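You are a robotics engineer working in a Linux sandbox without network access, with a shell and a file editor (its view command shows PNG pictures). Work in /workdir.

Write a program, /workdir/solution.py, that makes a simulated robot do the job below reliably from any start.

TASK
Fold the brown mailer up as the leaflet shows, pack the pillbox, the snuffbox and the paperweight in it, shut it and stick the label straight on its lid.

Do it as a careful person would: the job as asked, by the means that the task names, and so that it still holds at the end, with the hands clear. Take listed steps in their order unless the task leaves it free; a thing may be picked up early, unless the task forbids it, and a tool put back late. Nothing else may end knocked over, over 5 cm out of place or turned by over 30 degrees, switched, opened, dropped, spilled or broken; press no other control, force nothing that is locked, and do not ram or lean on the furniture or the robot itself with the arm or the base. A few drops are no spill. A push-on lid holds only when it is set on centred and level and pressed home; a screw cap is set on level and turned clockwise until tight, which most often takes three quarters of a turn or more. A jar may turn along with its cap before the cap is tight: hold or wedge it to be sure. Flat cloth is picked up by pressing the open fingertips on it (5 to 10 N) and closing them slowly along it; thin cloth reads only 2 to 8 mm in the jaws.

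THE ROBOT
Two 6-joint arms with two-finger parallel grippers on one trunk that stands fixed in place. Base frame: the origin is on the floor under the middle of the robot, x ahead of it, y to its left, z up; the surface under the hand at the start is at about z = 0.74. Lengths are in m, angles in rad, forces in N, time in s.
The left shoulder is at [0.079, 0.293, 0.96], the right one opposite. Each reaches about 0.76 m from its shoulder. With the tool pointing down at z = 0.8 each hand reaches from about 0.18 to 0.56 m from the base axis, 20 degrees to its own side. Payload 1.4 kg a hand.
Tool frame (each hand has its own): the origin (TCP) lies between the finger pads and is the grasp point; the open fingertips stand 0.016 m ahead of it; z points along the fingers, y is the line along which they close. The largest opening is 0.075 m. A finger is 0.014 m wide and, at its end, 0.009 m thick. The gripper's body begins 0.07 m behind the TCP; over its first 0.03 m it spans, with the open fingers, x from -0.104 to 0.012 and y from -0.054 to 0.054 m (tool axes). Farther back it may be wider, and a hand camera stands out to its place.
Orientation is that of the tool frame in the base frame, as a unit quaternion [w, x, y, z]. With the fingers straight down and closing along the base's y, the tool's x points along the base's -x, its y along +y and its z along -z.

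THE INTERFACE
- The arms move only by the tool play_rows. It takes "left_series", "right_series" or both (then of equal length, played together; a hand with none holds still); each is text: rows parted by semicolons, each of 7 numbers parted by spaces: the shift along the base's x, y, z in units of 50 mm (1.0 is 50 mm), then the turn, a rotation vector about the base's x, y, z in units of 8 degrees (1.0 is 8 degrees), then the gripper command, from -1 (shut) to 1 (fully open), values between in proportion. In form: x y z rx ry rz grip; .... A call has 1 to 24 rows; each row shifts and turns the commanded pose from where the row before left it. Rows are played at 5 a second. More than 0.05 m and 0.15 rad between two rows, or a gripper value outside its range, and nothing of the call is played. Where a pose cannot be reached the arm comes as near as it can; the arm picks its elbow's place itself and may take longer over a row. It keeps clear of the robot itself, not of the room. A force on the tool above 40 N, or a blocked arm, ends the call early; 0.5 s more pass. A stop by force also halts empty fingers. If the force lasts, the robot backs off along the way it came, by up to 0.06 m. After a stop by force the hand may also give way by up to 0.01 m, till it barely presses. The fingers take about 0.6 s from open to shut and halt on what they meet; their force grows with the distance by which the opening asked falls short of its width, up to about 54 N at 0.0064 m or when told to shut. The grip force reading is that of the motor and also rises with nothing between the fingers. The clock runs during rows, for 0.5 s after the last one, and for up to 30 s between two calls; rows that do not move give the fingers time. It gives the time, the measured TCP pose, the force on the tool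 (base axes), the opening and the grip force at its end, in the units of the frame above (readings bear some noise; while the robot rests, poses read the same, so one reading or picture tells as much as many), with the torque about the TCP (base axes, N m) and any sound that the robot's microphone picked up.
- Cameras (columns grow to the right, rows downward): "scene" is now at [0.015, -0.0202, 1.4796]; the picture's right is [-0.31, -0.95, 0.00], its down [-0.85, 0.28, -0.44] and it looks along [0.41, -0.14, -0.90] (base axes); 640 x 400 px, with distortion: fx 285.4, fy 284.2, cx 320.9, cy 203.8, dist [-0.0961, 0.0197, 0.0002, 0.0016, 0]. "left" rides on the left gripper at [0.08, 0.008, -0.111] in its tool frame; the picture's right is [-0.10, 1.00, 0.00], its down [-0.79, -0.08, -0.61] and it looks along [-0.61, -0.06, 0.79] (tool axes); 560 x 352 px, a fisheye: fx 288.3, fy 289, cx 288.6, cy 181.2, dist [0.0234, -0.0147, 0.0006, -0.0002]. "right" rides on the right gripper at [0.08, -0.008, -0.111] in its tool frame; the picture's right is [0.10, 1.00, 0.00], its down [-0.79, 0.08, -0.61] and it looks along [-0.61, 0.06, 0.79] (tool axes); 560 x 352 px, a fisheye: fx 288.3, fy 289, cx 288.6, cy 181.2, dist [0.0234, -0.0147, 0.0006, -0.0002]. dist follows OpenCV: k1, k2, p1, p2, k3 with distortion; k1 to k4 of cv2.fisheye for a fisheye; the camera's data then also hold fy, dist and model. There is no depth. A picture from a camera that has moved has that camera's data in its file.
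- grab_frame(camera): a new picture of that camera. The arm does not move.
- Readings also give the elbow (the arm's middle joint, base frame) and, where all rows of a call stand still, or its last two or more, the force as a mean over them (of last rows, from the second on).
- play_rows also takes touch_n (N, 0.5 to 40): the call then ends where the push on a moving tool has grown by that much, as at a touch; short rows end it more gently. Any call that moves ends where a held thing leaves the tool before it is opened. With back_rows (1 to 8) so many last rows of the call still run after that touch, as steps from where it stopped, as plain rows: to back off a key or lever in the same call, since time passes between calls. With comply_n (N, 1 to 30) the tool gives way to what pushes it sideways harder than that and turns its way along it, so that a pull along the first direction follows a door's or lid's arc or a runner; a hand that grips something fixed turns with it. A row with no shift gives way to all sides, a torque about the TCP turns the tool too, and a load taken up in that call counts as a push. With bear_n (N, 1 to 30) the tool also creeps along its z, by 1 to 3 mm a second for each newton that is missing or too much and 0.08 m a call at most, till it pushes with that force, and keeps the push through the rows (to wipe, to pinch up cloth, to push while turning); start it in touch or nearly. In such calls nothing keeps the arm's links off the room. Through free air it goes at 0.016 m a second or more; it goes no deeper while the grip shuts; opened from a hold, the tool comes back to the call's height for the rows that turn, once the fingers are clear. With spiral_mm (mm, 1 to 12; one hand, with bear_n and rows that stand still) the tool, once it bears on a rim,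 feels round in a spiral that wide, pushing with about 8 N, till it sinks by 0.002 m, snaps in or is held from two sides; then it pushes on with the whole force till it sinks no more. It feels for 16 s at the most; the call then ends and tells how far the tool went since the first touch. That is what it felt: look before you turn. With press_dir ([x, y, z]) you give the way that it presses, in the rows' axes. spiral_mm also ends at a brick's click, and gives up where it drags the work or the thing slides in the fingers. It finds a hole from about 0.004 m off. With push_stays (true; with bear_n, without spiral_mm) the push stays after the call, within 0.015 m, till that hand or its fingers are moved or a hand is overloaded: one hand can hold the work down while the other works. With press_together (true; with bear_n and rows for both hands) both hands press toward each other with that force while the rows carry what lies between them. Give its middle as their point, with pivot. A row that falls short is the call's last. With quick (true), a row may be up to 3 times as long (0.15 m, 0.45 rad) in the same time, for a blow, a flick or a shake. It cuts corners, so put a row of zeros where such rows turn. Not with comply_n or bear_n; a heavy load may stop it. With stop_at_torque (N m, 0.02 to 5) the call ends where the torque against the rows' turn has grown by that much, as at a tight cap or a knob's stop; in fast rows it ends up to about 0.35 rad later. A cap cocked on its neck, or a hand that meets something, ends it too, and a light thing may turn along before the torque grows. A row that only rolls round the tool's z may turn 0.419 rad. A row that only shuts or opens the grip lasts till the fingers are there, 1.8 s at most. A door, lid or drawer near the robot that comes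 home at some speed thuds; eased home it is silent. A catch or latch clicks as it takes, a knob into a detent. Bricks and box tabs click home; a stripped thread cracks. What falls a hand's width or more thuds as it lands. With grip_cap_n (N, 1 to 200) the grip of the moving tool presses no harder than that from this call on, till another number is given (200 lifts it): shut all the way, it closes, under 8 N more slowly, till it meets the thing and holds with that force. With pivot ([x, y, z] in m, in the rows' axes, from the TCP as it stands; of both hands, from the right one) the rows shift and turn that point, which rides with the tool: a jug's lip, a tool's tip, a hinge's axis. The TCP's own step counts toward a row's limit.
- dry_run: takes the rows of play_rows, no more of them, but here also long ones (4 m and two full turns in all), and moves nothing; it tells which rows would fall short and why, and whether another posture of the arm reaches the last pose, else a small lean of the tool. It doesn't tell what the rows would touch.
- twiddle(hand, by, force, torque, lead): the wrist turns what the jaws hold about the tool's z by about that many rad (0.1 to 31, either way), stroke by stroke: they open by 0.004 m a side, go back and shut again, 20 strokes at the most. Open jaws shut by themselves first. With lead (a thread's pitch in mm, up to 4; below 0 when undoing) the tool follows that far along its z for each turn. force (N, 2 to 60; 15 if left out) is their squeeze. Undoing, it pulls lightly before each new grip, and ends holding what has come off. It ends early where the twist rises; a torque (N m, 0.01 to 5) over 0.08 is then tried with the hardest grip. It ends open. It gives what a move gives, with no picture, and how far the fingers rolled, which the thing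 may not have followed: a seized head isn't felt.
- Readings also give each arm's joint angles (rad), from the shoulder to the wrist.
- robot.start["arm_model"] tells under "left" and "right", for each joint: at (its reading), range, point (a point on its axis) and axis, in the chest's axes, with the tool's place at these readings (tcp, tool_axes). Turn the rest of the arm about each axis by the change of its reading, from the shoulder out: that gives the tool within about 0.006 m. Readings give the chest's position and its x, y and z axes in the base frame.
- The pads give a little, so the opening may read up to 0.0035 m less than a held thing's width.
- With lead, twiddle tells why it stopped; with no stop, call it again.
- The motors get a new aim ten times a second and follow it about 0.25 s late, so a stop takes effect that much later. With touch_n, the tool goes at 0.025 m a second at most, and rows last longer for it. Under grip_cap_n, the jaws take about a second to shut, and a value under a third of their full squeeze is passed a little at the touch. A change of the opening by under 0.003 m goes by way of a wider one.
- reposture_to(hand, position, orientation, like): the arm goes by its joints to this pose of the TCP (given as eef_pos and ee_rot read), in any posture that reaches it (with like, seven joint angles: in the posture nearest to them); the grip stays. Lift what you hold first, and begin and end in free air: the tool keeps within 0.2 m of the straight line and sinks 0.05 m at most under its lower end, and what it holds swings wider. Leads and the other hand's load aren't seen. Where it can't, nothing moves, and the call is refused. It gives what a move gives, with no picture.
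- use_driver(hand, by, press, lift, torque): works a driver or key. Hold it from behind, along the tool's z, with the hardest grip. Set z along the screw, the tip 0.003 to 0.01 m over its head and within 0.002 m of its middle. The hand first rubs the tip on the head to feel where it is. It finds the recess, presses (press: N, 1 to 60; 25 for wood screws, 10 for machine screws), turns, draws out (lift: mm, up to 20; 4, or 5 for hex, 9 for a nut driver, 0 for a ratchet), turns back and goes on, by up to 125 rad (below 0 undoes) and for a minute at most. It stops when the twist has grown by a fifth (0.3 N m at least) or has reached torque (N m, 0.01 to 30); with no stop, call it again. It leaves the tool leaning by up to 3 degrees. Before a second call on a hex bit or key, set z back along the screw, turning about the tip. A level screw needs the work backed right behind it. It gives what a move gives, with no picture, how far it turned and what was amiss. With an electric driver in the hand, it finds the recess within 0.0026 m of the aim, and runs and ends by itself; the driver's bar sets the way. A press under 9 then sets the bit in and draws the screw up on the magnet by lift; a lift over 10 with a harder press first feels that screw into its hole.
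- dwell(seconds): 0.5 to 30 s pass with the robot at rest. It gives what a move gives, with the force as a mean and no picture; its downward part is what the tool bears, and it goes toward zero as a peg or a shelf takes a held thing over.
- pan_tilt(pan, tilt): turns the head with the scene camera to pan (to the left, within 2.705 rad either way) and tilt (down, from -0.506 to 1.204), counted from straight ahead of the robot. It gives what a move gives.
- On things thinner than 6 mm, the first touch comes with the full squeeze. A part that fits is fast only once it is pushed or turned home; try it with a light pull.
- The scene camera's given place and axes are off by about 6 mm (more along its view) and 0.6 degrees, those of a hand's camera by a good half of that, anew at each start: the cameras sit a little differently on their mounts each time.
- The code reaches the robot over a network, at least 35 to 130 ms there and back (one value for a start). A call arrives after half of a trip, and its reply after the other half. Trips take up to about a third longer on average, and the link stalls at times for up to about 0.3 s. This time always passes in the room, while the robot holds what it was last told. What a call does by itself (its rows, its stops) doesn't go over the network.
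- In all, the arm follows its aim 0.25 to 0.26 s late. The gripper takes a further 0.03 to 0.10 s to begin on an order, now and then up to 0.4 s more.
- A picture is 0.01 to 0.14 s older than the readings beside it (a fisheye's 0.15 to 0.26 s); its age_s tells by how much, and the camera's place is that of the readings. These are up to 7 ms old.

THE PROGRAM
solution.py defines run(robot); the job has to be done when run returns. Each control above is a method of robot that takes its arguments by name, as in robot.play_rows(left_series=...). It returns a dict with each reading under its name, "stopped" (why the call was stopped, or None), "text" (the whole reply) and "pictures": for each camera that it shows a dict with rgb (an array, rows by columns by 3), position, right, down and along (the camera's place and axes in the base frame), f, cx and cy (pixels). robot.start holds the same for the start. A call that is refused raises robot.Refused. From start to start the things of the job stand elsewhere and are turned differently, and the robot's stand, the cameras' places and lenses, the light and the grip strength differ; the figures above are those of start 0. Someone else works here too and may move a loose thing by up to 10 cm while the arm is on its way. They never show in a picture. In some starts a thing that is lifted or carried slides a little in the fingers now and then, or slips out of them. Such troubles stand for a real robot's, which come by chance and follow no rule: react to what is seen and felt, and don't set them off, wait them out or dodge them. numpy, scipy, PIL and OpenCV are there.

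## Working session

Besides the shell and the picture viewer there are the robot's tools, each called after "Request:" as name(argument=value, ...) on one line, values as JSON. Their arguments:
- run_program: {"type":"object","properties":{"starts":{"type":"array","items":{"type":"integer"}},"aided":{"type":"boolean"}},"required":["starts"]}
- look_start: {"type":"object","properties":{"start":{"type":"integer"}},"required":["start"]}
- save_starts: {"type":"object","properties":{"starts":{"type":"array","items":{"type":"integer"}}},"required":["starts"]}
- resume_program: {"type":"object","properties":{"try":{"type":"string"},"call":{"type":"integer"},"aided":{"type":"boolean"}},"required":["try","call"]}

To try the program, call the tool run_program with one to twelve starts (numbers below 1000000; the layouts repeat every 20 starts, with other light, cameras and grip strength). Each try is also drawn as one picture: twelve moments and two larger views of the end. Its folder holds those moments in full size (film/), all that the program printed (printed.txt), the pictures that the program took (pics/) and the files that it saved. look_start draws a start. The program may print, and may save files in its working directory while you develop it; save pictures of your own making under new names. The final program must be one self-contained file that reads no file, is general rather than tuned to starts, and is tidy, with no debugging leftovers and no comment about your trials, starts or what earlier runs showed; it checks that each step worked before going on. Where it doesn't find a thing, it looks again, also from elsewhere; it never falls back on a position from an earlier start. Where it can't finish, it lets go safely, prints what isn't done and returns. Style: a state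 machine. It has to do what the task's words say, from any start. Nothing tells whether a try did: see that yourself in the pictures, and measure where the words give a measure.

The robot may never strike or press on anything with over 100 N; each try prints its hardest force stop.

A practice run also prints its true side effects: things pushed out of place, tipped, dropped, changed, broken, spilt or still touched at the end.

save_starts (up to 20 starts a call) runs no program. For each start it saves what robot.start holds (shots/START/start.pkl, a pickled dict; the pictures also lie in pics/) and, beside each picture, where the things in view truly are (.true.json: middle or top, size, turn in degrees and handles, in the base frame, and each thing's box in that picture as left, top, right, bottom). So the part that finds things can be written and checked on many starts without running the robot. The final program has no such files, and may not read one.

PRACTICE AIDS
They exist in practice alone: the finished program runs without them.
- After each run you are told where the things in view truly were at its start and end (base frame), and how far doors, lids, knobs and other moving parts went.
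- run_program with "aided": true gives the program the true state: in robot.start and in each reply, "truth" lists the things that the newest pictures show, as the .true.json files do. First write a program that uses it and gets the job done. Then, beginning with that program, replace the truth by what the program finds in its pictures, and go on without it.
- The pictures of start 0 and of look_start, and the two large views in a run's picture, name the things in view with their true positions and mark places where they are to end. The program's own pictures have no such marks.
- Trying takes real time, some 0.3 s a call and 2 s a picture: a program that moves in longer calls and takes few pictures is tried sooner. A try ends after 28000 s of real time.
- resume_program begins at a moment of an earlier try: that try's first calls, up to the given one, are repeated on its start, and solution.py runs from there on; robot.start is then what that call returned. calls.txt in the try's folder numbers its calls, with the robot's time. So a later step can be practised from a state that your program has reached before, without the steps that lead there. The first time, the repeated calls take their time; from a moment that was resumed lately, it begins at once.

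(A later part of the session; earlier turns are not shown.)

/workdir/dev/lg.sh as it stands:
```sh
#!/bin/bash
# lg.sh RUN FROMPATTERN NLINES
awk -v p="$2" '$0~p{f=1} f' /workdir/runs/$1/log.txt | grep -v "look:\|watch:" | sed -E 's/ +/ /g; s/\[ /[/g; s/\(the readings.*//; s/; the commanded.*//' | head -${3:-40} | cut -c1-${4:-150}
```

```bash
cd /workdir && for r in 092_start108 ; do echo "#### $r"; grep -E "^== |SEEN|GAPE|GLANCE|FELT|CLOSE|SLIP|ONLID|LET GO" runs/$r/log.txt | sed -E 's/ +/ /g; s/\[ /[/g' | awk '/fold_sides/{f=1} f' | cut -c1-210 | head -90; done
```

```text
#### 092_start108
== fold_sides from call 242 t=497 real=809: F=87 B=90 lid=1 LFe=86 LBe=86 RFe=84 RBe=86 Rw=2 | (427.0 46.4 1.2)
 SEEN q332 1.3s F=86 B=90 Rt=20 (421.2 59.9 1.7) err(-8 14 0.2) 
== fold_sides from call 256 t=523 real=845: F=87 B=89 lid=1 LFe=86 LBe=86 RFe=84 RBe=86 Rw=2 Rt=19 | (429.0 45.9 1.5)
 SEEN q320 1.4s F=85 B=90 Ro=43 Rt=24 (421.6 59.3 1.5) err(-7 14 0.0) 
== fold_sides from call 268 t=550 real=891: F=86 B=88 lid=1 LFe=86 LBe=86 RFe=84 RBe=86 Rw=1 Ro=43 Rt=20 Ri=1 | (429.0 45.7 1.5)
 SEEN q318 2.2s F=85 B=89 Ro=92 Rt=45 Ri=132 (431.6 60.1 -1.4) err(-7 13 0.2) 
== fold_sides from call 280 t=590 real=964: F=86 B=88 lid=1 LFe=86 LBe=85 RFe=90 RBe=90 Rw=1 Ro=90 Rt=70 Ri=108 | (438.8 47.2 -1.6)
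 SEEN q310 1.2s F=85 B=89 Lt=20 (432.0 60.9 -1.9) err(-8 14 0.1) 
== fold_sides from call 302 t=616 real=1006: F=86 B=88 LFe=86 LBe=85 Lt=17 Li=2 RFe=90 RBe=90 Rw=1 Ro=90 Rt=70 Ri=108 | (439.7 47.0 -2.0)
 SEEN q301 1.5s F=85 B=89 Lo=45 Lt=20 (432.1 61.1 -1.7) err(-8 14 0.2) 
== fold_sides from call 314 t=643 real=1049: F=86 B=88 LFe=86 LBe=86 Lo=43 Lt=18 Li=3 RFe=90 RBe=90 Rw=1 Ro=90 Rt=70 Ri=108 | (440.1 46.9 -1.9)
 SEEN q211 1.4s F=85 B=88 Lo=90 Lt=88 Li=99 (440.8 61.2 0.8) err(-8 15 0.0) 
== fold_sides from call 326 t=682 real=1126: F=86 B=88 LFe=89 LBe=89 Lo=90 Lt=82 Li=97 RFe=84 RBe=90 Rw=1 Ro=51 Rt=54 Ri=63 | (448.3 46.4 0.8)
 SEEN q194 0.6s F=88 B=88 (413.0 58.7 0.0) err(-8 13 0.0) 
== pack_things from call 348 t=696 real=1149: F=90 B=88 LFe=89 LBe=89 Lo=90 Lt=82 Li=97 RFe=86 RBe=86 Rw=1 Ro=51 Rt=54 Ri=63 | (421.0 45.3 0.0)
 CLOSE pillbox (393.7 384.7 154.1) err [-11. 15.] -53 Grasp(yaw=-15, lean=35, width=0.04)
 SEEN q201 0.6s F=89 B=88 (424.4 45.9 2.3) err(-8 15 0.1) 
== pack_things from call 357 t=724 real=1196: F=90 B=88 LFe=89 LBe=89 Lo=90 Lt=82 Li=97 RFe=85 RBe=86 Rw=1 Ro=44 Rt=54 Ri=63 | (432.5 31.1 2.2)
 CLOSE paperweight (545.6 384.1 88.1) err [-6. 13.] -86 Grasp(yaw=0, lean=35, width=0.038)
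 SEEN q205 0.6s F=89 B=88 (424.4 46.7 2.1) err(-8 15 0.2) 
== pack_things from call 375 t=751 real=1236: F=90 B=88 LFe=89 LBe=89 Lo=90 Lt=82 Li=97 RFe=85 RBe=86 Rw=1 Ro=44 Rt=54 Ri=63 | (432.2 32.0 1.9)
 CLOSE snuffbox (475.3 384.1 74.6) err [-9. 14.] -1 Grasp(yaw=-12.929079195472355, lean=29, width=0.034)
 SEEN q210 0.5s F=89 B=88 (424.2 46.8 2.0) err(-8 15 0.1) 
== pack_things from call 393 t=789 real=1308: F=90 B=88 LFe=89 LBe=89 Lo=90 Lt=82 Li=97 RFe=85 RBe=86 Rw=1 Ro=44 Rt=54 Ri=63 | (432.2 32.0 1.9)
== pack_things from call 415 t=792 real=1314: F=90 B=88 LFe=89 LBe=89 Lo=90 Lt=82 Li=97 RFe=85 RBe=86 Rw=1 Ro=44 Rt=54 Ri=63 | (432.1 31.9 1.9)
 SEEN q222 0.6s F=88 B=88 (394.0 0.4 0.1) err(-8 13 0.0) 
== place_box from call 417 t=807 real=1343: F=89 B=87 LFe=89 LBe=89 Lo=90 Lt=82 Li=97 RFe=84 RBe=86 Rw=1 Ro=44 Rt=54 Ri=63 | (402.1 -13.0 0.1)
 SEEN q230 1.5s F=89 B=89 Lw=81 (395.0 26.6 4.1) err(-8 15 -0.0) tuck -2/-10
== fold_wings from call 426 t=844 real=1435: F=89 B=87 lid=1 tuck=-10 LFe=89 LBe=89 Lw=82 Lo=90 Lt=82 Li=97 RFe=84 RBe=89 Rw=1 Ro=27 Rt=57 Ri=63 | (402.8 11.9 4.1)
 SEEN q239 1.6s F=89 B=87 tuck=-4 Lw=81 Rw=85 (393.4 23.0 1.9) err(-8 13 -0.1) 
== fold_wings from call 440 t=881 real=1494: F=89 B=85 lid=1 tuck=-10 LFe=89 LBe=89 Lw=82 Lo=90 Lt=83 Li=97 RFe=84 RBe=86 Rw=85 Ro=28 Rt=57 Ri=63 | (401.3 9.6 2.0)
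 SEEN q243 1.6s F=89 B=85 tuck=47 Lw=81 Rw=85 (396.2 23.5 1.9) err(-8 14 0.0) 
== fold_tuck from call 454 t=907 real=1532: F=89 B=84 lid=1 tuck=46 LFe=89 LBe=89 Lw=82 Lo=90 Lt=83 Li=97 RFe=84 RBe=86 Rw=85 Ro=28 Rt=57 Ri=63 | (404.1 9.7 1.9)
 FELT [-6 129 26 40]
 FELT [-6 129 26 40]
 FELT [-6 129 26 40]
 FELT [-6 129 26 40]
 FELT [36 135 25 44]
 GLANCE (396.2 23.5 1.9) -> (388.9 21.9 -0.3) true (397.1 7.3 -0.2)
 FELT [31 141 29 48]
 FELT [68 108 24 29]
 GLANCE (396.2 23.5 1.9) -> (379.6 15.7 -1.8) true (388.1 0.9 -1.9)
 FELT [65 124 33 34]
 SEEN q284 2.4s F=89 B=91 lid=90 tuck=86 (375.0 14.6 -3.8) err(-7 15 -0.0) 
 GAPE -1
== shut_lid from call 467 t=939 real=1590: F=88 B=91 lid=90 tuck=90 LFe=89 LBe=89 Lw=89 Lo=90 Lt=95 Li=84 RFe=84 RBe=86 Rw=85 Ro=28 Rt=56 Ri=62 | (382.3 -0.8 -3.8)
 SEEN q324 0.6s F=89 B=91 lid=90 tuck=85 (417.1 -6.9 28.1) err(-8 15 0.1) 
 GAPE 0
== turn_box from call 483 t=956 real=1619: F=88 B=91 lid=89 tuck=91 LFe=89 LBe=89 Lw=89 Lo=90 Lt=94 Li=85 RFe=84 RBe=86 Rw=85 Ro=28 Rt=57 Ri=63 | (425.1 -21.9 28.0)
== take_label from call 491 t=979 real=1650: F=88 B=91 lid=89 tuck=91 LFe=89 LBe=89 Lw=89 Lo=90 Lt=94 Li=85 RFe=84 RBe=86 Rw=85 Ro=28 Rt=57 Ri=63 | (425.1 -21.9 28.0)
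 SLIP (-6.5 0.3 0.2) Hold(roll=-90, slant=0, pitch=55)
 SEEN q308 0.5s F=88 B=91 lid=91 tuck=85 (416.2 -6.5 27.9) err(-8 16 0.2) 
 GAPE -2
== stick_label from call 502 t=1027 real=1734: F=88 B=91 lid=91 tuck=88 LFe=89 LBe=89 Lw=89 Lo=90 Lt=94 Li=86 RFe=84 RBe=86 Rw=85 Ro=28 Rt=57 Ri=63 | (424.2 -22.0 27.7)
 ONLID (3.7 1.2 -0.4)
== check_parcel from call 523 t=1031 real=1738: F=88 B=91 lid=91 tuck=88 LFe=89 LBe=89 Lw=89 Lo=90 Lt=94 Li=86 RFe=84 RBe=86 Rw=85 Ro=28 Rt=57 Ri=63 | (424.2 -22.0 27.7)
```

```bash
cd /workdir && cat src/g_sides.py && cat dev/harness.py
```

```text
# ------------------------------------------------------ ears and side walls

EAR_WAY = {'front': {-20: (42, 9, 8, 0.07, 0.5, -75, -20, 15, 0),
                     20: (41, 9, 9, 0.07, 0.7, -75, -20, 17, 0),
                     45: (39, 9, 10, 0.07, 0.6, -75, -18, 20, 0),
                     90: (37, 6, 12, 0.08, 0.3, -75, -5, 22, 0),
                     125: (35, 8, 14, 0.08, 0.2, -80, 4, 26, 0),
                     160: (35, 9, 14, 0.09, 0.2, -80, 6, 27, 0)},
           'back': {-20: (42, 22, 13, 0.06, 0.5, -40, -28, 37, 0),
                    0: (40, 18, 13, 0.06, 0.5, -40, -28, 35, 0),
                    45: (37, 8, 13, 0.06, 0.4, -42, -35, 34, 0),
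                    90: (35, 7, 14, 0.07, 0.2, -55, -38, 25, 0),
                    125: (35, 8, 15, 0.08, 0.2, -68, -36, 10, 0),
                    150: (35, 8, 15, 0.08, 0.2, -70, -36, 5, 0)}}
EAR_TOP, EAR_WALL = {'front': 134, 'back': 142}, {'front': 90, 'back': 80}


def fold_ears(rig, mailer, hand, walls, more):
    """Sweep one side's ears of these walls far into the box, so that they spring back to square."""
    side = mailer.side(hand)
    hold_down(rig, mailer.side(OTHER[hand]), (-3, 180, 3), tilted(108, 16), 18, 50)
    for wall in walls:
        flap, rest = ear_flap(wall, min(mailer[wall], EAR_WALL[wall])), min(mailer[f'{hand} {wall} ear'], 60)
        press_over(rig, side, flap, EAR_WAY[wall], rest, EAR_TOP[wall] + more, 5)
        rig.move(hand, [side.pose((-40, 190, 130), (-30, -10, 25))], 0.15)
    rig.play({OTHER[hand]: let_up(rig, OTHER[hand], 0.09 * EZ)})


SIDE_U, ROLL_REACH = 3, 28
SIDE_FLAP = Flap((SIDE_U, OUTER_V, CARD / 2), EY, TIP_V + 2 - OUTER_V)
CREASE = [(3, 0, 5.3, -3), (8, 0.3, 5.3, -8), (14, 1, 5.3, -14), (21, 2.5, 5.3, -20), (29, 3.3, 5.3, -22), (34, 3.5, 5.3, -20)]
RAISE = [(7, 0.5, 3.5, 8), (12, 1, 4, 9), (18, 2, 4, 11), (25, 3, 3.5, 13), (33, 4, 2.8, 16), (42, 5, 2, 19), (52, 6, 1.2, 22),
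         (64, 7, 0.6, 24), (76, 8, 0.4, 26), (88, 9, 0.4, 26), (100, 10, 0.4, 26)]
ROLL = [(22, 32, 29, 30, None, 0, 0), (45, 34, 31, 32, None, 0.5, 0), (65, 38, 33, 34, None, 1.5, 0), (82, 42, 34, 36, 12, 1.8, 0.6),
        (92, 52, 35, 36, 24, 2.5, 2), (92, 76, 35, 30, 8, 2.5, 5), (92, 95, 36, 22, 0, 2.5, 6), (92, 120, 37, 12, -1, 2.5, 5.5),
        (92, 145, 37, 4, -1, 2, 3), (92, 160, 37, 1, -1, 2, 2)]


def hold_floor(rig, side):
    hold_down(rig, side, (-1, 39, 3), (96, -15, 29), 16, 0, 90)


def leave_floor(rig, side):
    legs = [Leg(None, push=NO_PUSH), side.pose((-1, 55, 35), (96, -15, 32)), side.pose((-10, 95, 100), (96, -15, 36)), side.pose((-20, 190, 150), (70, -10, 25))]
    rig.move(side.hand, legs, 0.15)


def crease_side(rig, side):
    """Lift a flat side strip by its cut edge, so that it keeps a kink and its edge stays off the table."""
    att, down = (0, -23, 0), -1.2 * EZ
    foot = SIDE_FLAP.point(0) * (1, 1, 0) + side.reach(att, -EY) * EY + (side.reach(att, -EZ) - 0.3) * EZ
    rig.play({side.hand: rig.swing(side.hand, side.pose(foot + (0, 15, 60), att), 0)})
    legs = [side.leg(foot + (0, 7, 10), att), side.leg(foot + 3 * EY, att, down), side.leg(foot - 2 * EY, att, down - 3 * EY)]
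    stroke(rig, side.hand, legs + [side.leg(foot - EY, att, down + (rub, -4.5, 0)) for rub in (3, -3, 0)], 0.04)
    offset = side.local(rig.tip(side.hand).p) - SIDE_FLAP.point(0)
    legs = [side.leg(SIDE_FLAP.point(angle, SIDE_FLAP.radius - short) + offset, (0, -23, lean),
                     SIDE_FLAP.push(angle, 1.6 * min(1, angle / 20), bite)) for angle, short, bite, lean in CREASE]
    stroke(rig, side.hand, legs)
    rig.robot.dwell(seconds=1.5)
    stroke(rig, side.hand, [legs[3]._replace(push=NO_PUSH), side.pose(SIDE_FLAP.point(12) + 16 * EY, att)], 0.08)


def strip_point(outer, bend, reach=TIP_V - INNER_V, behind=0.0):
    """A point by a side wall's inner panel, `reach` from its hinge, with the wall folded by these angles."""
    strip = Flap((SIDE_U, OUTER_V, CARD / 2), EY, TOP_V - OUTER_V)
    hinge = strip.point(outer) + (INNER_V - TOP_V) * strip.radial(outer + min(0.8 * bend, 92))
    return hinge + reach * strip.radial(outer + bend) - behind * strip.radial(outer + bend + 90)


def raise_side(rig, side, edge):
    """Carry a side strip's kinked edge up on a fingertip till the wall nearly stands, and let it spring back."""
    _, out, up = edge - SIDE_FLAP.hinge
    start = np.clip(np.degrees(np.arctan2(up, out)) - 5, RAISE[0][0], 40)
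    keys = [[np.interp(start, next(zip(*RAISE)), part) for part in zip(*RAISE)]] + [key for key in RAISE if key[0] > start + 3]
    att, first = (0, -20, keys[0][3]), SIDE_FLAP.point(start, SIDE_FLAP.radius - keys[0][1])
    foot = first + (side.reach(att, -EY) - 1.5) * EY - 9 * EZ
    rig.play({side.hand: rig.swing(side.hand, side.pose(foot + (0, 22, 35), att), 0)})
    stroke(rig, side.hand, [side.leg(foot + (0, 12, 3), att), side.leg(foot, att, -3.5 * EY)], 0.06)
    offset = side.local(rig.tip(side.hand).p) - first
    legs = [side.leg(SIDE_FLAP.point(angle, SIDE_FLAP.radius - short) + offset * (1, 1, 1 - angle / 130), (0, -20 - max(0, angle - 46) / 5, lean),
                     SIDE_FLAP.push(angle, 1.6 * min(1, (angle - start + 2) / 14), bite)) for angle, short, bite, lean in keys]
    stroke(rig, side.hand, legs)
    rig.robot.dwell(seconds=2)
    stroke(rig, side.hand, [leg._replace(push=NO_PUSH) for leg in legs[-2:-7:-1]] + [legs[-6].pose.shifted(side.vector((0, 8, -5)) * MM)], 0.1)


def roll_leg(side, outer, bend, back, lean, clear, inward, down):
    """The inner fingertip on the inner panel's back, the other one `clear` of the upright wall, or shut."""
    axes = side.box.R @ about(EX, -side.sign * lean) @ attitude(0, back, 180)
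    point = strip_point(outer, bend, ROLL_REACH, 4.8)
    gap = 0 if clear is None else max(0, (OUTER_V + CARD / 2 + clear - point[1]) / cosd(lean) - 3.3)
    shift = axes[:, 1] * side.sign * (gap / 2 + 3.3) + 3 * axes[:, 2]
    return Leg(Pose(side.pose(point, (0, 0, 0)).p + shift * MM, axes), gap * MM, side.wrench((0.4 * down, -inward, -down)))


def roll_side(rig, side, edge, again):
    """Roll a raised side strip over the ears and squeeze its tab along the floor into the slot."""
    legs = [roll_leg(side, *key) for key in ROLL[4 * again:]]
    first = legs[0].pose.shifted(side.vector((0, 25, -6) if again else (0, max(12, edge[1] - 160), 0)) * MM)
    rows = rig.swing(side.hand, first * Pose((0, 0, -0.07)), 0.07 * again)
    rig.play({side.hand: rows + rig.line(side.hand, [first], after=rows[-1])})
    stroke(rig, side.hand, legs[:-2])
    rig.robot.dwell(seconds=4)
    stroke(rig, side.hand, legs[-2:])


def lock_side(rig, side, clicks):
    """Squeeze a rolled wall, and rock the hand so that the inner finger drives the tab down, till there is one more click."""
    def leg(lean, down=0.0, twist=0.0, gap=0, z=26):
        leg = side.leg((SIDE_U, EAR_V + 0.5, z), (0, -35, lean), (0.2 * down, 0, -down), gap)
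        return leg._replace(push=leg.push + np.r_[0, 0, 0, side.box.R @ EX * side.sign * twist])

    rig.move(side.hand, [leg(0)])
    rig.grip(side.hand, 0)
    leave_floor(rig, Side(side.box, OTHER[side.hand]))
    for lean, twist in ((-3, 1.0), (-7, 1.6), (-12, 1.6), (-17, 1.6)):
        if rig.clicks == clicks:
            rig.move(side.hand, [leg(lean, 10, twist)])
    gap = 22 if rig.clicks > clicks else 70
    rig.grip(side.hand, 0, grip_cap_n=22)
    rig.move(side.hand, [leg(-3, 4)])
    rig.grip(side.hand, 0.016)
    rig.move(side.hand, [leg(0, gap=gap, z=30)], grip_cap_n=200)
    rig.move(side.hand, [side.leg((SIDE_U - 25, EAR_V, 100), (0, -33, 0))], 0.1)


def nudge_walls(rig, side, back):
    """Push the front wall and pull the back wall upright, where the friction in their creases keeps them."""
    att = (0, -20, 15)
    front = np.array([-WALL_U - CARD / 2 - side.reach(att, EX), 60, 46])
    rows = rig.swing(side.hand, side.pose(front + (-25, 10, 45), att), 0)
    rows += rig.line(side.hand, [side.leg(front - 20 * EX, att)], after=rows[-1])
    rig.play({side.hand: rows})
    stroke(rig, side.hand, [side.leg(front + 2 * EX, att, 3 * EX)], 0.03)
    stroke(rig, side.hand, [side.leg(front - 12 * EX, att)], 0.02)
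    hook, wing = (-10, -15, 42), Flap((WALL_U, 116, CARD / 2), EX, 108)
    behind, out = wing.point(back, behind=22), 42 * EY
    legs = [side.pose(front + (-25, 30, 45), att), side.pose((0, 165, 125), hook), side.pose(behind + out, hook), side.pose(behind, hook)]
    rig.move(side.hand, legs, 0.15)
    stroke(rig, side.hand, [side.leg(wing.point(98, behind=7), hook, -0.7 * EX)], 0.05)
    stroke(rig, side.hand, [side.leg(wing.point(84, behind=12), hook)], 0.025)
    rig.move(side.hand, [side.pose(wing.point(84, behind=12) + out, hook), side.pose((3, 220, 90), (0, -20, 20))], 0.15)


# ---- DEV HARNESS
import pickle, os, time, traceback, inspect, sys, types
np.set_printoptions(linewidth=200, suppress=True, precision=1)
TRUE_NAME={'front':'front wall','back':'back wall','lid':'lid','tuck':'tuck flap'}
CENTRE={'front':(-78.9,0),'back':(78.9,0),'lid':(156.2,0),'tuck':(230.2,0)}
for _h in HANDS:
    for _a,_b,_c in (('front ear','front ear',(-77.7,117.3)),('back ear','back ear',(77.7,117.3)),('wing','lid wing',(157,106.8)),('outer','outer wall',(0,126)),('top','wall top',(0,156.8)),('inner','inner wall',(0,187))):
        TRUE_NAME[_h+' '+_a]=_h+' '+_b; CENTRE[_h+' '+_a]=(_c[0],_c[1]*SIDE[_h])
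CFG=dict(truth=True,stop=None,resume=None,snap=True)
_LOG=[None]
def log(*a):
    if _LOG[0] is None: _LOG[0]=open(CFG.get('log','log.txt'),'w')
    print(*a,file=_LOG[0],flush=True)
SPENT,CALLS=Counter(),Counter()
class Spy:
    def __init__(s, robot, n=0):
        s.r=robot; s.start=robot.start; s.Refused=robot.Refused; s.n=n; s.truth={}; s.now={}; s.clock=0; s.take(robot.start)
    def take(s,r):
        s.clock=r.get('clock',s.clock)
        if r.get('truth'):
            s.now={t['name'].replace('brown mailer ',''):t for t in r['truth']}
            for k in ('brown mailer','label feeder','label','pillbox','snuffbox','paperweight'):
                if k in s.now and k in s.truth and k!='label':
                    d=np.linalg.norm(np.subtract(s.now[k]['centre'],s.truth[k]['centre']))
                    if d>0.02: log('   MOVED',k,'%d mm'%(d*1000),s.now[k]['centre'],s.now[k]['yaw'],s.now[k]['tilt'],'call',s.n)
            s.truth.update(s.now)
    def __getattr__(s, name):
        def call(**k):
            s.n+=1
            t0=time.time(); r=getattr(s.r,name)(**k); SPENT[name]+=time.time()-t0; CALLS[name]+=1
            if name!='dry_run': s.take(r)
            if name in('play_rows','dwell'):
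                ex=[l for l in r['text'].split('\n') if l and not l.startswith(('left_','right_','clock','chest','head','left joints','right joints','stops so far'))]
                if ex or r['stopped']: log('   [call %d]'%s.n,r['stopped'],ex)
            return r
        return call
def _mkpose(p,R): return Pose(p,R)
_m=types.ModuleType('devmod'); _m._mkpose=_mkpose; _mkpose.__module__='devmod'; sys.modules['devmod']=_m
Pose.__reduce__=lambda s:(_mkpose,(s.p,s.R))
def short(n): return ''.join({'right':'R','left':'L','outer':'o','inner':'i','top':'t','front':'F','back':'B','ear':'e','wing':'w'}.get(w,w) for w in n.split())
def fmt_angles(a,hide=()): return ' '.join('%s=%d'%(short(n),round(v)) for n,v in a.items() if abs(v)>=1 and n not in hide)
def true_angles(T): return {n:T[k]['now'] for n,k in TRUE_NAME.items() if k in T}
def true_mailer(T,now=None):
    now=now or T; A=true_angles(T); P=Mailer(Pose(),A).panel_poses()
    pairs=[(P[n].apply(np.r_[CENTRE[n],1.4]*MM),now[k]['centre']) for n,k in TRUE_NAME.items() if k in now and ('wing' not in n and n not in('lid','tuck') and 'ear' not in n or abs(A.get('back',0))<1)]
    if 'brown mailer' in now: pairs+=[(np.zeros(3),now['brown mailer']['centre'])]*2
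    if len(pairs)<3: return None
    a,b=(np.array(x)[:,:2] for x in zip(*pairs)); a0,b0=a-a.mean(0),b-b.mean(0)
    yaw=np.degrees(np.arctan2((a0[:,0]*b0[:,1]-a0[:,1]*b0[:,0]).sum(),(a0*b0).sum()))
    if np.sqrt((a0**2).sum())<0.1 and 'brown mailer' in now: yaw=now['brown mailer']['yaw']+90
    return Mailer(Pose.level(*(b.mean(0)-about(EZ,yaw)[:2,:2]@a.mean(0)),yaw),A)
def fmt_pose(p): return '(%.1f %.1f %.1f)'%(p.p[0]*1000,p.p[1]*1000,p.yaw)
def status(rig,hide=()):
    s=rig.robot; m=true_mailer(s.truth,s.now)
    return fmt_angles(true_angles(s.truth),hide)+(' | '+fmt_pose(m.pose)+(' t%d'%s.now['brown mailer']['tilt'] if s.now.get('brown mailer',{}).get('tilt') else '') if m else '')
def pack_view(v): return dict(rgb=v.rgb,focal=v.focal,centre=v.centre,dist=v.dist,fisheye=v.fisheye,pose=(v.pose.p,v.pose.R),name=v.name)
def unpack_view(d): return View(dict(rgb=d['rgb'],f=d['focal'][0],fy=d['focal'][1],cx=d['centre'][0]+.5,cy=d['centre'][1]+.5,dist=d['dist'],model='fisheye' if d['fisheye'] else ''),Pose(*d['pose']),d['name'])
JOB=[None]
def snap(rig,views,tag,**kw):
    if CFG['snap']:
        pickle.dump(dict(views=[pack_view(v) for v in views],truth=rig.robot.truth,now=rig.robot.now,off=getattr(JOB[0],'off',Pose()),
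        hands={h:(rig.tip(h).p,rig.tip(h).R,rig.opening(h),rig.joints(h)) for h in HANDS},**kw),open('snap_%04d_%s.pkl'%(rig.robot.n,tag),'wb'))
def unsnap(path):
    d=pickle.load(open(path,'rb'))
    if 'views' in d: d['views']=[unpack_view(v) for v in d['views']]
    else: d['views']=[unpack_view(d)]
    return d
def watch_plays(job):
    rig=job.rig; orig=rig.play
    def play(rows,*a,**k):
        ok=orig(rows,*a,**k); f=sys._getframe(1)
        while f.f_code.co_name in('move','grip','stroke','play'): f=f.f_back
        box=job.mailer.pose if job.mailer else Pose()
        log('  %3d %s:%d'%(rig.robot.n,f.f_code.co_name,f.f_lineno-f.f_code.co_firstlineno),'' if ok else 'STOP',
            *['%s%s d%s g%d'%(h[0],Side(box,h).local(rig.tip(h).p).round().astype(int),(Side(box,h).local(rig.aimed(h).p)-Side(box,h).local(rig.tip(h).p)).round().astype(int),rig.opening(h)*1000) for h in rows],'|',status(rig,HIDE[0]))
        return ok
    rig.play=play
HIDE=[()]
_fit_mailer=fit_mailer
def fit_mailer(views,before,expected,fixed):
    t0=time.process_time(); m,q=_fit_mailer(views,before,expected,fixed); job=JOB[0]
    if job:
        s=job.rig.robot; t=true_mailer(s.truth,s.now); bad=''
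        if t:
            e=t.pose.step_to(m.pose); bad='err(%.0f %.0f %.1f) '%(e[0]*1000,e[1]*1000,np.degrees(e[5]))
            bad+=' '.join('%s %d/%d'%(short(n),m[n],t[n]) for n in NAMES[1:] if TRUE_NAME[n] in s.now and abs(m[n]-t[n])>(3.5 if n in('front','back','lid') else 7) and n not in fixed and n.split()[-1] not in('top','inner'))
        log('  SEEN q%d %.1fs'%(q,time.process_time()-t0),fmt_angles({n:v for n,v in m.angles.items() if abs(v)>4 and n not in fixed}),fmt_pose(m.pose),bad)
        snap(job.rig,views,'survey',before=(before.pose,before.angles),expected=expected,fixed=fixed)
    return m,q
class LogEyes(Eyes):
    def err(s,name,P,turn=0):
        t=s.rig.robot.truth.get(name)
        return name+' '+('None' if P is None else fmt_pose(P)+(' err %s %d'%(((P.p[:2]-t['centre'][:2])/MM).round(),wrap(P.yaw-t['yaw']-turn,180)) if t else ''))
    def find_blank(s,attempt):
        b=Eyes.find_blank(s,attempt); t=true_mailer(s.rig.robot.truth,s.rig.robot.now); log('  BLANK',b and fmt_pose(b),t and fmt_pose(t.pose)); return b
    def find_things(s):
        r=Eyes.find_things(s); log('  THINGS',*[s.err(n,P) for n,P in r.items()]); return r
    def look_closely(s,name,spot,grasp):
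        r=Eyes.look_closely(s,name,spot,grasp); log('  CLOSE',s.err(name,r),grasp); return r
    def find_label(s):
        r=Eyes.find_label(s); log('  LABEL',s.err('label',r,90)); return r
    def look_at_label(s,label):
        r=Eyes.look_at_label(s,label); log('  LABEL',s.err('label',r,90)); return r
    def label_slip(s,hold):
        r=Eyes.label_slip(s,hold); log('  SLIP',r and fmt_pose(r),hold); return r
    def survey(s,*a):
        r=Eyes.survey(s,*a)
        if is_shut(r,22): log('  GAPE',round(180-r['lid']-r['back']))
        return r
    def glance(s,mailer,expected,fixed):
        V=[]; lk=s.rig.look; s.rig.look=lambda *a,**k:V.append(lk(*a,**k)) or V[-1]
        r=Eyes.glance(s,mailer,expected,fixed); del s.rig.look; t=true_mailer(s.rig.robot.truth,s.rig.robot.now)
        log('  GLANCE',fmt_pose(mailer.pose),'->',fmt_pose(r),'true',t and fmt_pose(t.pose)); snap(s.rig,V,'glance',before=(mailer.pose,mailer.angles),expected=expected,fixed=fixed); return r
    def label_on_lid(s,box):
        r=Eyes.label_on_lid(s,box); log('  ONLID',r and fmt_pose(r)); return r
_feel=feel_lid
def feel_lid(rig,side):
    r=_feel(rig,side)
    if JOB[0]: log('  FELT',np.round(r).astype(int))
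    return r
_run=run
def run(robot):
    t0=time.time(); job=JOB[0]=Job(Spy(robot)); rig=job.rig; job.eyes=LogEyes(rig); watch_plays(job); state=job.find_blank
    lg=globals()['let_go']
    def let_go_logged(r): log('LET GO',traceback.format_exc()[-420:]); lg(r)
    globals()['let_go']=let_go_logged
    try:
        while state and state.__name__!=CFG['stop']:
            last=rig.robot.n
            if len(job.locked)==2: HIDE[0]=[n for n in PANELS if 'ear' in n or n.split()[-1] in STRIP]
            nxt=job.step(state)
            if rig.robot.n!=last: log('== %s from call %d t=%d real=%d:'%(state.__name__,last,rig.robot.clock,time.time()-t0),status(rig))
            if state.__name__ in CFG: CFG[state.__name__](job)
            state=nxt
        if 'after' in CFG: CFG['after'](job)
    except Failure as e: print('FAILURE',state.__name__,e); log('FAILURE',e)
    except Exception: print(traceback.format_exc()[-400:]); log(traceback.format_exc())
    print('end t=%d cpu=%d'%(rig.robot.clock,time.process_time()),status(rig,HIDE[0]))
    log('spent',{k:(CALLS[k],round(v)) for k,v in SPENT.items()})
    log('repeats',{k:v for k,v in job.attempts.items() if v>1})
```

```bash
cd /workdir && dev/lg.sh 092_start108 "== fold_sides from call 268" 28 220; grep -n "clicks" src/b_rig.py; for r in runs/09[12]_start*; do echo -n "$r: "; grep -i -c "click" $r/log.txt; done
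```

```text
== fold_sides from call 268 t=550 real=891: F=86 B=88 lid=1 LFe=86 LBe=86 RFe=84 RBe=86 Rw=1 Ro=43 Rt=20 Ri=1 | (429.0 45.7 1.5)
 281 hold_down:6 l[-5 42 1] d[4 -3 2] g0 | F=86 B=88 lid=1 LFe=86 LBe=86 RFe=84 RBe=86 Rw=1 Ro=43 Rt=20 Ri=1 | (429.3 45.9 1.6)
 282 roll_side:5 r[4 187 44] d[0 1 -1] g0 | F=86 B=88 lid=1 LFe=86 LBe=86 RFe=84 RBe=86 Rw=1 Ro=43 Rt=20 Ri=1 | (429.2 45.7 1.5)
 283 roll_side:6 r[7 82 41] d[-2 0 -2] g30 l[-5 41 1] d[4 -2 2] g0 | F=85 B=88 lid=1 LFe=86 LBe=86 RFe=90 RBe=90 Rw=1 Ro=90 Rt=97 Ri=27 | (429.3 45.8 1.6)
 285 roll_side:8 r[8 87 35] d[-4 2 -7] g18 l[-5 41 1] d[4 -2 2] g0 | F=86 B=88 lid=1 LFe=86 LBe=86 RFe=90 RBe=90 Rw=1 Ro=90 Rt=98 Ri=60 | (429.3 45.8 1.7)
 286 lock_side:6 r[9 90 35] d[-6 5 -9] g15 | F=86 B=88 lid=1 LFe=86 LBe=86 RFe=90 RBe=90 Rw=1 Ro=90 Rt=86 Ri=77 | (429.7 45.9 1.5)
 287 lock_side:7 r[10 91 35] d[-7 4 -9] g14 | F=86 B=88 lid=1 LFe=86 LBe=86 RFe=90 RBe=90 Rw=1 Ro=90 Rt=85 Ri=78 | (429.7 45.9 1.5)
 288 leave_floor:2 l[-21 191 150] d[1 -1 0] g0 | F=86 B=88 lid=1 LFe=86 LBe=86 RFe=90 RBe=90 Rw=1 Ro=90 Rt=83 Ri=81 | (430.0 46.3 1.8)
 289 lock_side:11 r[9 90 33] d[-6 5 -7] g14 | F=86 B=88 lid=1 LFe=86 LBe=86 RFe=94 RBe=95 Rw=1 Ro=91 Rt=82 Ri=82 | (432.2 49.1 1.1)
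 290 lock_side:11 r[8 91 34] d[-5 4 -8] g16 | F=86 B=88 lid=1 LFe=86 LBe=86 RFe=94 RBe=95 Rw=1 Ro=91 Rt=82 Ri=82 | (431.7 49.0 1.2)
 291 lock_side:11 r[13 83 35] d[-10 12 -9] g15 | F=86 B=88 lid=1 LFe=86 LBe=86 RFe=94 RBe=94 Rw=1 Ro=91 Rt=76 Ri=91 | (443.7 57.7 -2.7)
 292 lock_side:11 r[15 87 37] d[-12 8 -11] g11 | F=86 B=88 lid=1 LFe=86 LBe=86 RFe=90 RBe=90 Rw=1 Ro=90 Rt=74 Ri=107 | (448.0 59.0 -5.4)
 293 lock_side:13 r[14 90 36] d[-11 6 -10] g13 | F=86 B=88 lid=1 LFe=86 LBe=86 RFe=90 RBe=90 Rw=1 Ro=90 Rt=78 Ri=103 | (449.0 56.1 -6.6)
 294 lock_side:14 r[16 89 37] d[-13 7 -11] g8 | F=86 B=88 lid=1 LFe=86 LBe=86 RFe=90 RBe=90 Rw=1 Ro=90 Rt=71 Ri=109 | (440.8 52.8 -1.5)
 295 lock_side:15 r[4 96 28] d[-1 -1 -2] g16 | F=86 B=88 lid=1 LFe=86 LBe=86 RFe=90 RBe=90 Rw=1 Ro=90 Rt=70 Ri=108 | (438.6 47.2 -1.5)
 296 lock_side:16 r[2 97 28] d[1 -2 2] g70 | F=86 B=88 lid=1 LFe=86 LBe=86 RFe=90 RBe=90 Rw=1 Ro=90 Rt=70 Ri=108 | (438.6 47.2 -1.5)
 297 lock_side:17 r[-23 94 100] d[1 1 0] g70 | F=86 B=88 lid=1 LFe=86 LBe=86 RFe=90 RBe=90 Rw=1 Ro=90 Rt=70 Ri=108 | (438.7 47.1 -1.6)
 298 fly:3 l[-71 159 221] d[1 1 -1] g74 r[-70 160 220] d[0 0 0] g75 | F=86 B=88 lid=1 LFe=86 LBe=85 RFe=90 RBe=90 Rw=1 Ro=90 Rt=70 Ri=108 | (439.0 47.2 -1.8)
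 SEEN q318 2.2s F=85 B=89 Ro=92 Rt=45 Ri=132 (431.6 60.1 -1.4) err(-7 13 0.2) 
== fold_sides from call 280 t=590 real=964: F=86 B=88 lid=1 LFe=86 LBe=85 RFe=90 RBe=90 Rw=1 Ro=90 Rt=70 Ri=108 | (438.8 47.2 -1.6)
 303 hold_down:6 r[-4 42 1] d[3 -3 2] g0 | F=86 B=88 lid=1 LFe=86 LBe=85 RFe=90 RBe=90 Rw=1 Ro=90 Rt=70 Ri=109 | (438.6 47.1 -1.5)
 304 crease_side:4 l[3 239 61] d[0 -1 -1] g0 | F=86 B=88 lid=1 LFe=86 LBe=85 RFe=90 RBe=90 Rw=1 Ro=90 Rt=70 Ri=109 | (438.7 47.1 -1.6)
 305 crease_side:6 l[3 222 2] d[0 1 -1] g0 r[-5 40 1] d[4 -1 2] g0 | F=86 B=88 lid=1 LFe=86 LBe=85 RFe=90 RBe=90 Rw=1 Ro=90 Rt=70 Ri=109 | (439.3 46.7 -2.0)
 306 crease_side:10 l[2 191 65] d[1 8 0] g0 r[-5 39 2] d[4 0 1] g0 | F=86 B=88 lid=1 LFe=86 LBe=85 Lo=8 Lt=38 Li=15 RFe=90 RBe=90 Rw=1 Ro=90 Rt=70 Ri=108 | (439.3 46.7 -2.0)
 308 crease_side:12 l[2 228 25] d[1 1 1] g0 r[-4 41 2] d[3 -2 1] g0 | F=86 B=88 LFe=86 LBe=85 Lt=17 Li=2 RFe=90 RBe=90 Rw=1 Ro=90 Rt=70 Ri=108 | (439.3 46.8 -2.0)
 309 leave_floor:2 r[-20 192 151] d[0 -2 -1] g0 | F=86 B=88 LFe=86 LBe=85 Lt=17 Li=2 RFe=90 RBe=90 Rw=1 Ro=90 Rt=70 Ri=108 | (439.7 46.9 -2.0)
 310 fly:3 l[-72 159 220] d[2 1 0] g74 r[-70 160 220] d[0 0 0] g74 | F=86 B=88 LFe=86 LBe=85 Lt=17 Li=2 RFe=90 RBe=90 Rw=1 Ro=90 Rt=70 Ri=108 | (439.7 46.9 -2.0)
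 SEEN q310 1.2s F=85 B=89 Lt=20 (432.0 60.9 -1.9) err(-8 14 0.1) 
42:        self.clicks = 0
171:            self.clicks += 'click' in self.reply['text']
runs/091_start80: 2
runs/091_start81: 2
runs/091_start82: 2
runs/091_start83: 2
runs/091_start84: 2
runs/091_start85: 2
runs/091_start86: 2
runs/091_start87: 2
runs/091_start88: 2
runs/091_start89: 2
runs/091_start90: 2
runs/091_start92: 2
runs/092_start107: 2
runs/092_start108: 1
runs/092_start109: 2
runs/092_start112: 2
runs/092_start91: 0
runs/092_start93: 2
runs/092_start94: 2
runs/092_start95: 2
runs/092_start96: 2
runs/092_start97: 2
runs/092_start98: 2
runs/092_start99: 2
```

```bash
cd /workdir && cat src/b_rig.py
```

```text
# ------------------------------------------------------------------ motion

ROW_TIME = 0.2
ROWS_PER_CALL = 24
JOINT_STIFFNESS = np.array([80, 80, 80, 10, 14, 10.0])
JOINT_DRAG = np.array([0.004, 0.005, 0.004, 0.005, 0.005, 0.004])
MOST_LEAD = 0.22
NO_PUSH = np.zeros(6)
FEEDER_SIZE = np.array([120, 118, 75]) * MM

Leg = namedtuple('Leg', 'pose gap push', defaults=(None, None))
Row = namedtuple('Row', 'joints gap push')

OUT, UP, AWAY = (0, 60, 15), (0, 10, 70), (0, 90, 90)
DETOURS = [(None, None), (OUT, None), (None, OUT), (UP, None), (None, UP), (OUT, OUT), (UP, UP), (OUT, UP), (UP, OUT), (AWAY, AWAY)]


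def series(steps):
    """Steps of the tool pose with gripper commands, in the form and units of the robot's rows."""
    units = np.repeat([0.05, np.radians(8), 1], [3, 3, 1])
    return '; '.join(' '.join(f'{number:.5f}' for number in step / units) for step in steps)


class Rig:
    """Moves the two hands through true poses and takes pictures with true camera poses.

    The joints are soft, so a wanted push is turned into a command that lies beyond the wanted place.
    """

    def __init__(self, robot):
        self.robot = robot
        self.reply = robot.start
        self.arms = {hand: Arm(hand, robot.start) for hand in HANDS}
        self.row = {hand: Row(self.arms[hand].home, OPENING, NO_PUSH) for hand in HANDS}
        self.command = {hand: self.arms[hand].home for hand in HANDS}
        self.heading = {hand: np.zeros(6) for hand in HANDS}
        self.scene_error = Pose()
        self.feeder = None
        self.card = np.zeros((1, 3))
        self.clicks = 0

    def joints(self, hand):
        arm = self.arms[hand]
        w, x, y, z = self.reply[hand + '_ee_rot']
        tip = Pose(self.reply[hand + '_eef_pos'], Rotation.from_quat([x, y, z, w]).as_matrix()) * TIP
        return arm.solve(tip, np.array(self.reply[hand + '_joint angles'])[JOINTS], true=False, margin=-0.1)[0]

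    def tip(self, hand):
        """Where the fingertips are."""
        return self.arms[hand].true_pose(self.joints(hand))

    def aimed(self, hand):
        """Where the fingertips are meant to be."""
        return self.arms[hand].true_pose(self.row[hand].joints)

    def opening(self, hand):
        return self.reply[hand + '_finger_gap']

    def room(self, hand, poses):
        """The least room (m) that a hand has at these poses, the label feeder included."""
        hull = self.feeder.local(np.vstack([pose.apply(np.vstack([HAND_HULL, finger_hull(0)])) for pose in poses]))
        return min((np.abs(hull) - FEEDER_SIZE / 2).max(axis=1).min(), *(self.arms[hand].room(pose) for pose in poses))

    def line(self, hand, legs, speed=0.08, spin=35.0, after=None, least=1):
        """Rows along straight legs, each a Pose or a Leg."""
        arm, last, rows = self.arms[hand], after or self.row[hand], []
        here = arm.true_pose(last.joints)
        for leg in legs:
            goal, gap, push = leg if isinstance(leg, Leg) else Leg(leg)
            goal = goal or here
            gap = last.gap if gap is None else gap
            push = last.push if push is None else np.asarray(push, float)
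            step, q = here.step_to(goal), last.joints
            seconds = max(np.linalg.norm(step[:3]) / speed, np.degrees(np.linalg.norm(step[3:])) / spin,
                          np.linalg.norm(push[:3] - last.push[:3]) / 20)
            count = max(least, int(np.ceil(seconds / ROW_TIME - 1e-6)))
            for share in np.arange(1, count + 1) / count:
                q, miss = arm.solve(here.nudged(step * share), q)
                if miss > 0.002:
                    raise OutOfReach(f'the {hand} hand cannot reach {goal.p.round(3)}')
                rows.append(Row(q, last.gap + (gap - last.gap) * share, last.push + (push - last.push) * share))
            here, last = goal, rows[-1]
        return rows

    def together(self, legs, speed=0.08):
        """Rows for {hand: legs} in which the hands end each leg at the same time."""
        rows = {hand: [self.row[hand]] for hand in legs}
        for pair in zip(*legs.values()):
            count = max(len(self.line(hand, [leg], speed, after=rows[hand][-1])) for hand, leg in zip(legs, pair))
            for hand, leg in zip(legs, pair):
                rows[hand] += self.line(hand, [leg], speed, after=rows[hand][-1], least=count)
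        return {hand: rows[hand][1:] for hand in legs}

    def turn_joints(self, hand, goal, gap, before):
        """Rows that take the hand to the goal by turning all joints evenly."""
        arm, first = self.arms[hand], before.joints
        last, miss = arm.solve(goal, first)
        if miss > 0.0001:
            last, miss = min((last, miss), arm.solve(goal, arm.home), key=lambda found: found[1])
        if miss > 0.002:
            raise OutOfReach(f'the {hand} hand cannot reach {goal.p.round(3)}')
        poses = [arm.read_pose(first + (last - first) * t) for t in np.linspace(0, 1, 9)]
        steps = np.array([a.step_to(b) for a, b in zip(poses, poses[1:])]) * 8
        count = int(max(np.linalg.norm(steps[:, :3], axis=1).max() / 0.035,
                        np.linalg.norm(steps[:, 3:], axis=1).max() / 0.12)) + 1
        return [Row(first + (last - first) * k / count, gap, NO_PUSH) for k in range(1, count + 1)]

    def swing(self, hand, goal, gap=None, after=None):
        """Rows that take the hand to the goal through free air, by a detour if the mailer is in the way. The fingers open late."""
        arm, before, best = self.arms[hand], after or self.row[hand], (-np.inf, None)
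        start, gap = arm.true_pose(before.joints), before.gap if gap is None else gap
        narrow = min(gap, before.gap)
        enough = min(0.02, *hand_distances([start], narrow, self.card), *hand_distances([goal], gap, self.card)) - 0.002
        for detour in DETOURS:
            stops = [pose.shifted(np.multiply(shift, (MM, SIDE[hand] * MM, MM))) for pose, shift in zip((start, goal), detour) if shift]
            if any(arm.room(stop) < 0 for stop in stops):
                continue
            rows = [before]
            for stop in stops + [goal]:
                rows += self.turn_joints(hand, stop, gap, rows[-1])
            way = [arm.true_pose(q) for a, b in zip(rows, rows[1:]) for q in ((a.joints + b.joints) / 2, b.joints)]
            early = int(0.65 * (len(rows) - 1))
            room = min(hand_distances(way[:2 * early + 1], narrow, self.card).min(), hand_distances(way[2 * early:], gap, self.card).min())
            if room > best[0] + 0.002:
                best = room, [row._replace(gap=narrow) for row in rows[1:early + 1]] + rows[early + 1:]
            if room > enough:
                break
        return best[1]

    def steps(self, hand, rows):
        """The joint commands for the rows, and the steps of the tool pose and gripper commands that give them."""
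        arm, commands, steps = self.arms[hand], [], []
        for row in rows:
            tip, points, axes = arm.chain(row.joints)
            self.heading[hand] = np.clip(self.heading[hand] + (row.joints - self.row[hand].joints) / 0.003, -1, 1)
            lead = np.c_[np.cross(axes, tip.p - points), axes] @ row.push / JOINT_STIFFNESS
            command = row.joints + lead / max(1.0, np.abs(lead).max() / MOST_LEAD) + self.heading[hand] * JOINT_DRAG
            command = np.clip(command, arm.limits[:, 0] + 0.012, arm.limits[:, 1] - 0.012)
            here, there = (arm.read_pose(q) * TIP.inverse() for q in (self.command[hand], command))
            steps.append(np.r_[here.step_to(there), np.clip(2 * row.gap / OPENING - 1, -1, 1)])
            commands.append(command)
            self.row[hand], self.command[hand] = row, command
        return commands, steps

    def in_reach(self, hand, rows):
        """Whether the robot itself finds that it can play these rows."""
        kept = self.row[hand], self.command[hand], self.heading[hand]
        _, steps = self.steps(hand, rows[::-1 - len(rows) // ROWS_PER_CALL][::-1])
        self.row[hand], self.command[hand], self.heading[hand] = kept
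        return 'short' not in self.robot.dry_run(**{hand + '_series': series(steps)})['text']

    def play(self, rows, carrying=False, resumes=3, **options):
        """Play {hand: rows} together. Tells whether all of them were played.

        The robot stops when something leaves a hand, and when the joints' friction adds too much to a push.
        Unless the thing was being carried or a hand is off its course, the rows then go on, after a push more gently.
        """
        length = max(len(r) for r in rows.values())
        rows = {hand: r + [r[-1]] * (length - len(r)) for hand, r in rows.items()}
        commands, steps = zip(*(self.steps(hand, r) for hand, r in rows.items()))
        steps = np.array(steps)
        size = np.maximum(np.linalg.norm(steps[..., :3], axis=2) / 0.048, np.linalg.norm(steps[..., 3:6], axis=2) / 0.145)
        parts = size.max(axis=0).astype(int) + 1
        steps[..., :6] /= parts[:, None]
        steps, source = np.repeat(steps, parts, axis=1), np.repeat(np.arange(length), parts)
        for first in range(0, steps.shape[1], ROWS_PER_CALL):
            call = {hand + '_series': series(part[first:first + ROWS_PER_CALL]) for hand, part in zip(rows, steps)}
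            self.reply = self.robot.play_rows(**call, **options)
            self.clicks += 'click' in self.reply['text']
            stop = self.reply['stopped'] or ''
            row = re.search(r'row (\d+)', stop) or re.search(r'out of reach.*?row (\d+)', self.reply['text'])
            last = source[first + int(row.group(1)) - 1] if row else length - 1
            if stop:
                rest = {hand: [self.row[hand]] for hand in HANDS if self.row[hand].push.any()}
                rest |= {hand: r[min(last + 1, length - 1):] for hand, r in rows.items()}
                rubbed = 'passed its limit' in stop and all(self.is_near(hand, r[max(last - 3, 0):last + 1]) for hand, r in rows.items())
                for hand in HANDS:
                    self.settle(hand)
                if rubbed:
                    rest = {hand: [row._replace(push=0.85 * row.push) for row in r] for hand, r in rest.items()}
                go_on = rubbed or 'left the tool' in stop and not carrying
                return bool(go_on and resumes) and self.play(rest, carrying, resumes - 1, **options)
            if row:
                short = re.findall(r'(\w+) hand out of reach', self.reply['text'])
                for hand, command in zip(rows, commands):
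                    self.row[hand], self.command[hand] = rows[hand][last], command[last]
                    if hand in short:
                        self.settle(hand)
                return False
        return True

    def is_near(self, hand, rows):
        tip = self.tip(hand).p
        return min(np.linalg.norm(self.arms[hand].true_pose(row.joints).p - tip) for row in rows) < 0.03

    def settle(self, hand):
        """After a stop, command the pose that the hand has, so that the command is known again."""
        q = self.command[hand] = self.joints(hand)
        self.row[hand] = Row(q, self.row[hand].gap, NO_PUSH)
        try:
            self.reply = self.robot.reposture_to(hand=hand, position=self.reply[hand + '_eef_pos'], orientation=self.reply[hand + '_ee_rot'],
                                                 like=self.reply[hand + '_joint angles'])
        except self.robot.Refused:
            pass

    def fly(self, goals, gap=None):
        """Swing the hands to {hand: pose}. A hand that doesn't get there starts afresh from where it is."""
        for _ in range(3):
            self.play({hand: self.swing(hand, goal, gap) for hand, goal in goals.items()})
            goals = {hand: goal for hand, goal in goals.items() if np.linalg.norm(self.tip(hand).p - goal.p) > 0.012}
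            if not goals:
                return
            for hand in goals:
                self.settle(hand)

    def move(self, hand, legs, speed=0.08, spin=35.0, **options):
        return self.play({hand: self.line(hand, legs, speed, spin)}, **options)

    def grip(self, hand, gap, **options):
        return self.play({hand: [self.row[hand]._replace(gap=gap)]}, **options)

    def look(self, camera, steady=False):
        if steady:
            self.grip(camera, self.row[camera].gap)
        picture = self.robot.grab_frame(camera=camera)['pictures'][camera]
        given = picture_pose(picture)
        if camera == 'scene':
            return View(picture, given * self.scene_error, camera)
        arm = self.arms[camera]
        q = arm.solve(given * arm.given_mount.inverse(), self.joints(camera), true=False, margin=-0.1)[0]
        view = View(picture, arm.true_pose(q) * arm.mount, camera)
        view.joints = q
        return view
```

```bash
cd /workdir && for r in runs/09[012]_start*; do echo -n "$(basename $r): "; awk '/lock_side:6 /{n=0; s=$0; sub(/.*\| F=/,"F=",s); split(s,a," "); fb=a[1]" "a[2]} /lock_side:11/{n++} /lock_side:13/{printf "[%s rocks=%d] ", fb, n} END{print ""}' $r/log.txt; done
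```

```text
090_start60: 090_start72: 091_start80: [F=87 B=88 rocks=4] [F=90 B=88 rocks=2] 
091_start81: [F=87 B=89 rocks=4] [F=87 B=88 rocks=3] 
091_start82: [F=88 B=86 rocks=4] [F=89 B=86 rocks=4] 
091_start83: [F=87 B=86 rocks=4] [F=87 B=86 rocks=4] 
091_start84: [F=88 B=88 rocks=4] [F=88 B=88 rocks=3] 
091_start85: [F=87 B=89 rocks=3] [F=87 B=89 rocks=2] 
091_start86: [F=88 B=89 rocks=3] [F=88 B=88 rocks=3] 
091_start87: [F=87 B=86 rocks=2] [F=87 B=86 rocks=4] 
091_start88: [F=87 B=89 rocks=2] [F=87 B=89 rocks=3] 
091_start89: [F=88 B=84 rocks=2] [F=88 B=84 rocks=2] 
091_start90: [F=88 B=90 rocks=3] [F=88 B=88 rocks=2] 
091_start92: [F=84 B=84 rocks=3] [F=91 B=91 rocks=4] 
092_start107: [F=88 B=87 rocks=4] [F=88 B=87 rocks=4] [F=89 B=87 rocks=3] 
092_start108: [F=86 B=88 rocks=4] [F=86 B=88 rocks=4] 
092_start109: [F=87 B=87 rocks=3] [F=89 B=87 rocks=2] 
092_start112: [F=86 B=86 rocks=2] [F=86 B=86 rocks=3] 
092_start91: 
092_start93: [F=86 B=89 rocks=3] [F=86 B=88 rocks=4] [F=86 B=88 rocks=3] 
092_start94: [F=86 B=86 rocks=4] [F=86 B=86 rocks=3] 
092_start95: [F=88 B=89 rocks=4] [F=88 B=88 rocks=4] 
092_start96: [F=86 B=86 rocks=4] [F=86 B=86 rocks=3] 
092_start97: [F=86 B=89 rocks=3] [F=86 B=89 rocks=3] 
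092_start98: [F=87 B=86 rocks=3] [F=87 B=86 rocks=2] 
092_start99: [F=89 B=88 rocks=4] [F=88 B=88 rocks=4] awk: fatal: cannot open file `runs/090_start60/log.txt' for reading: No such file or directory
awk: fatal: cannot open file `runs/090_start72/log.txt' for reading: No such file or directory
```

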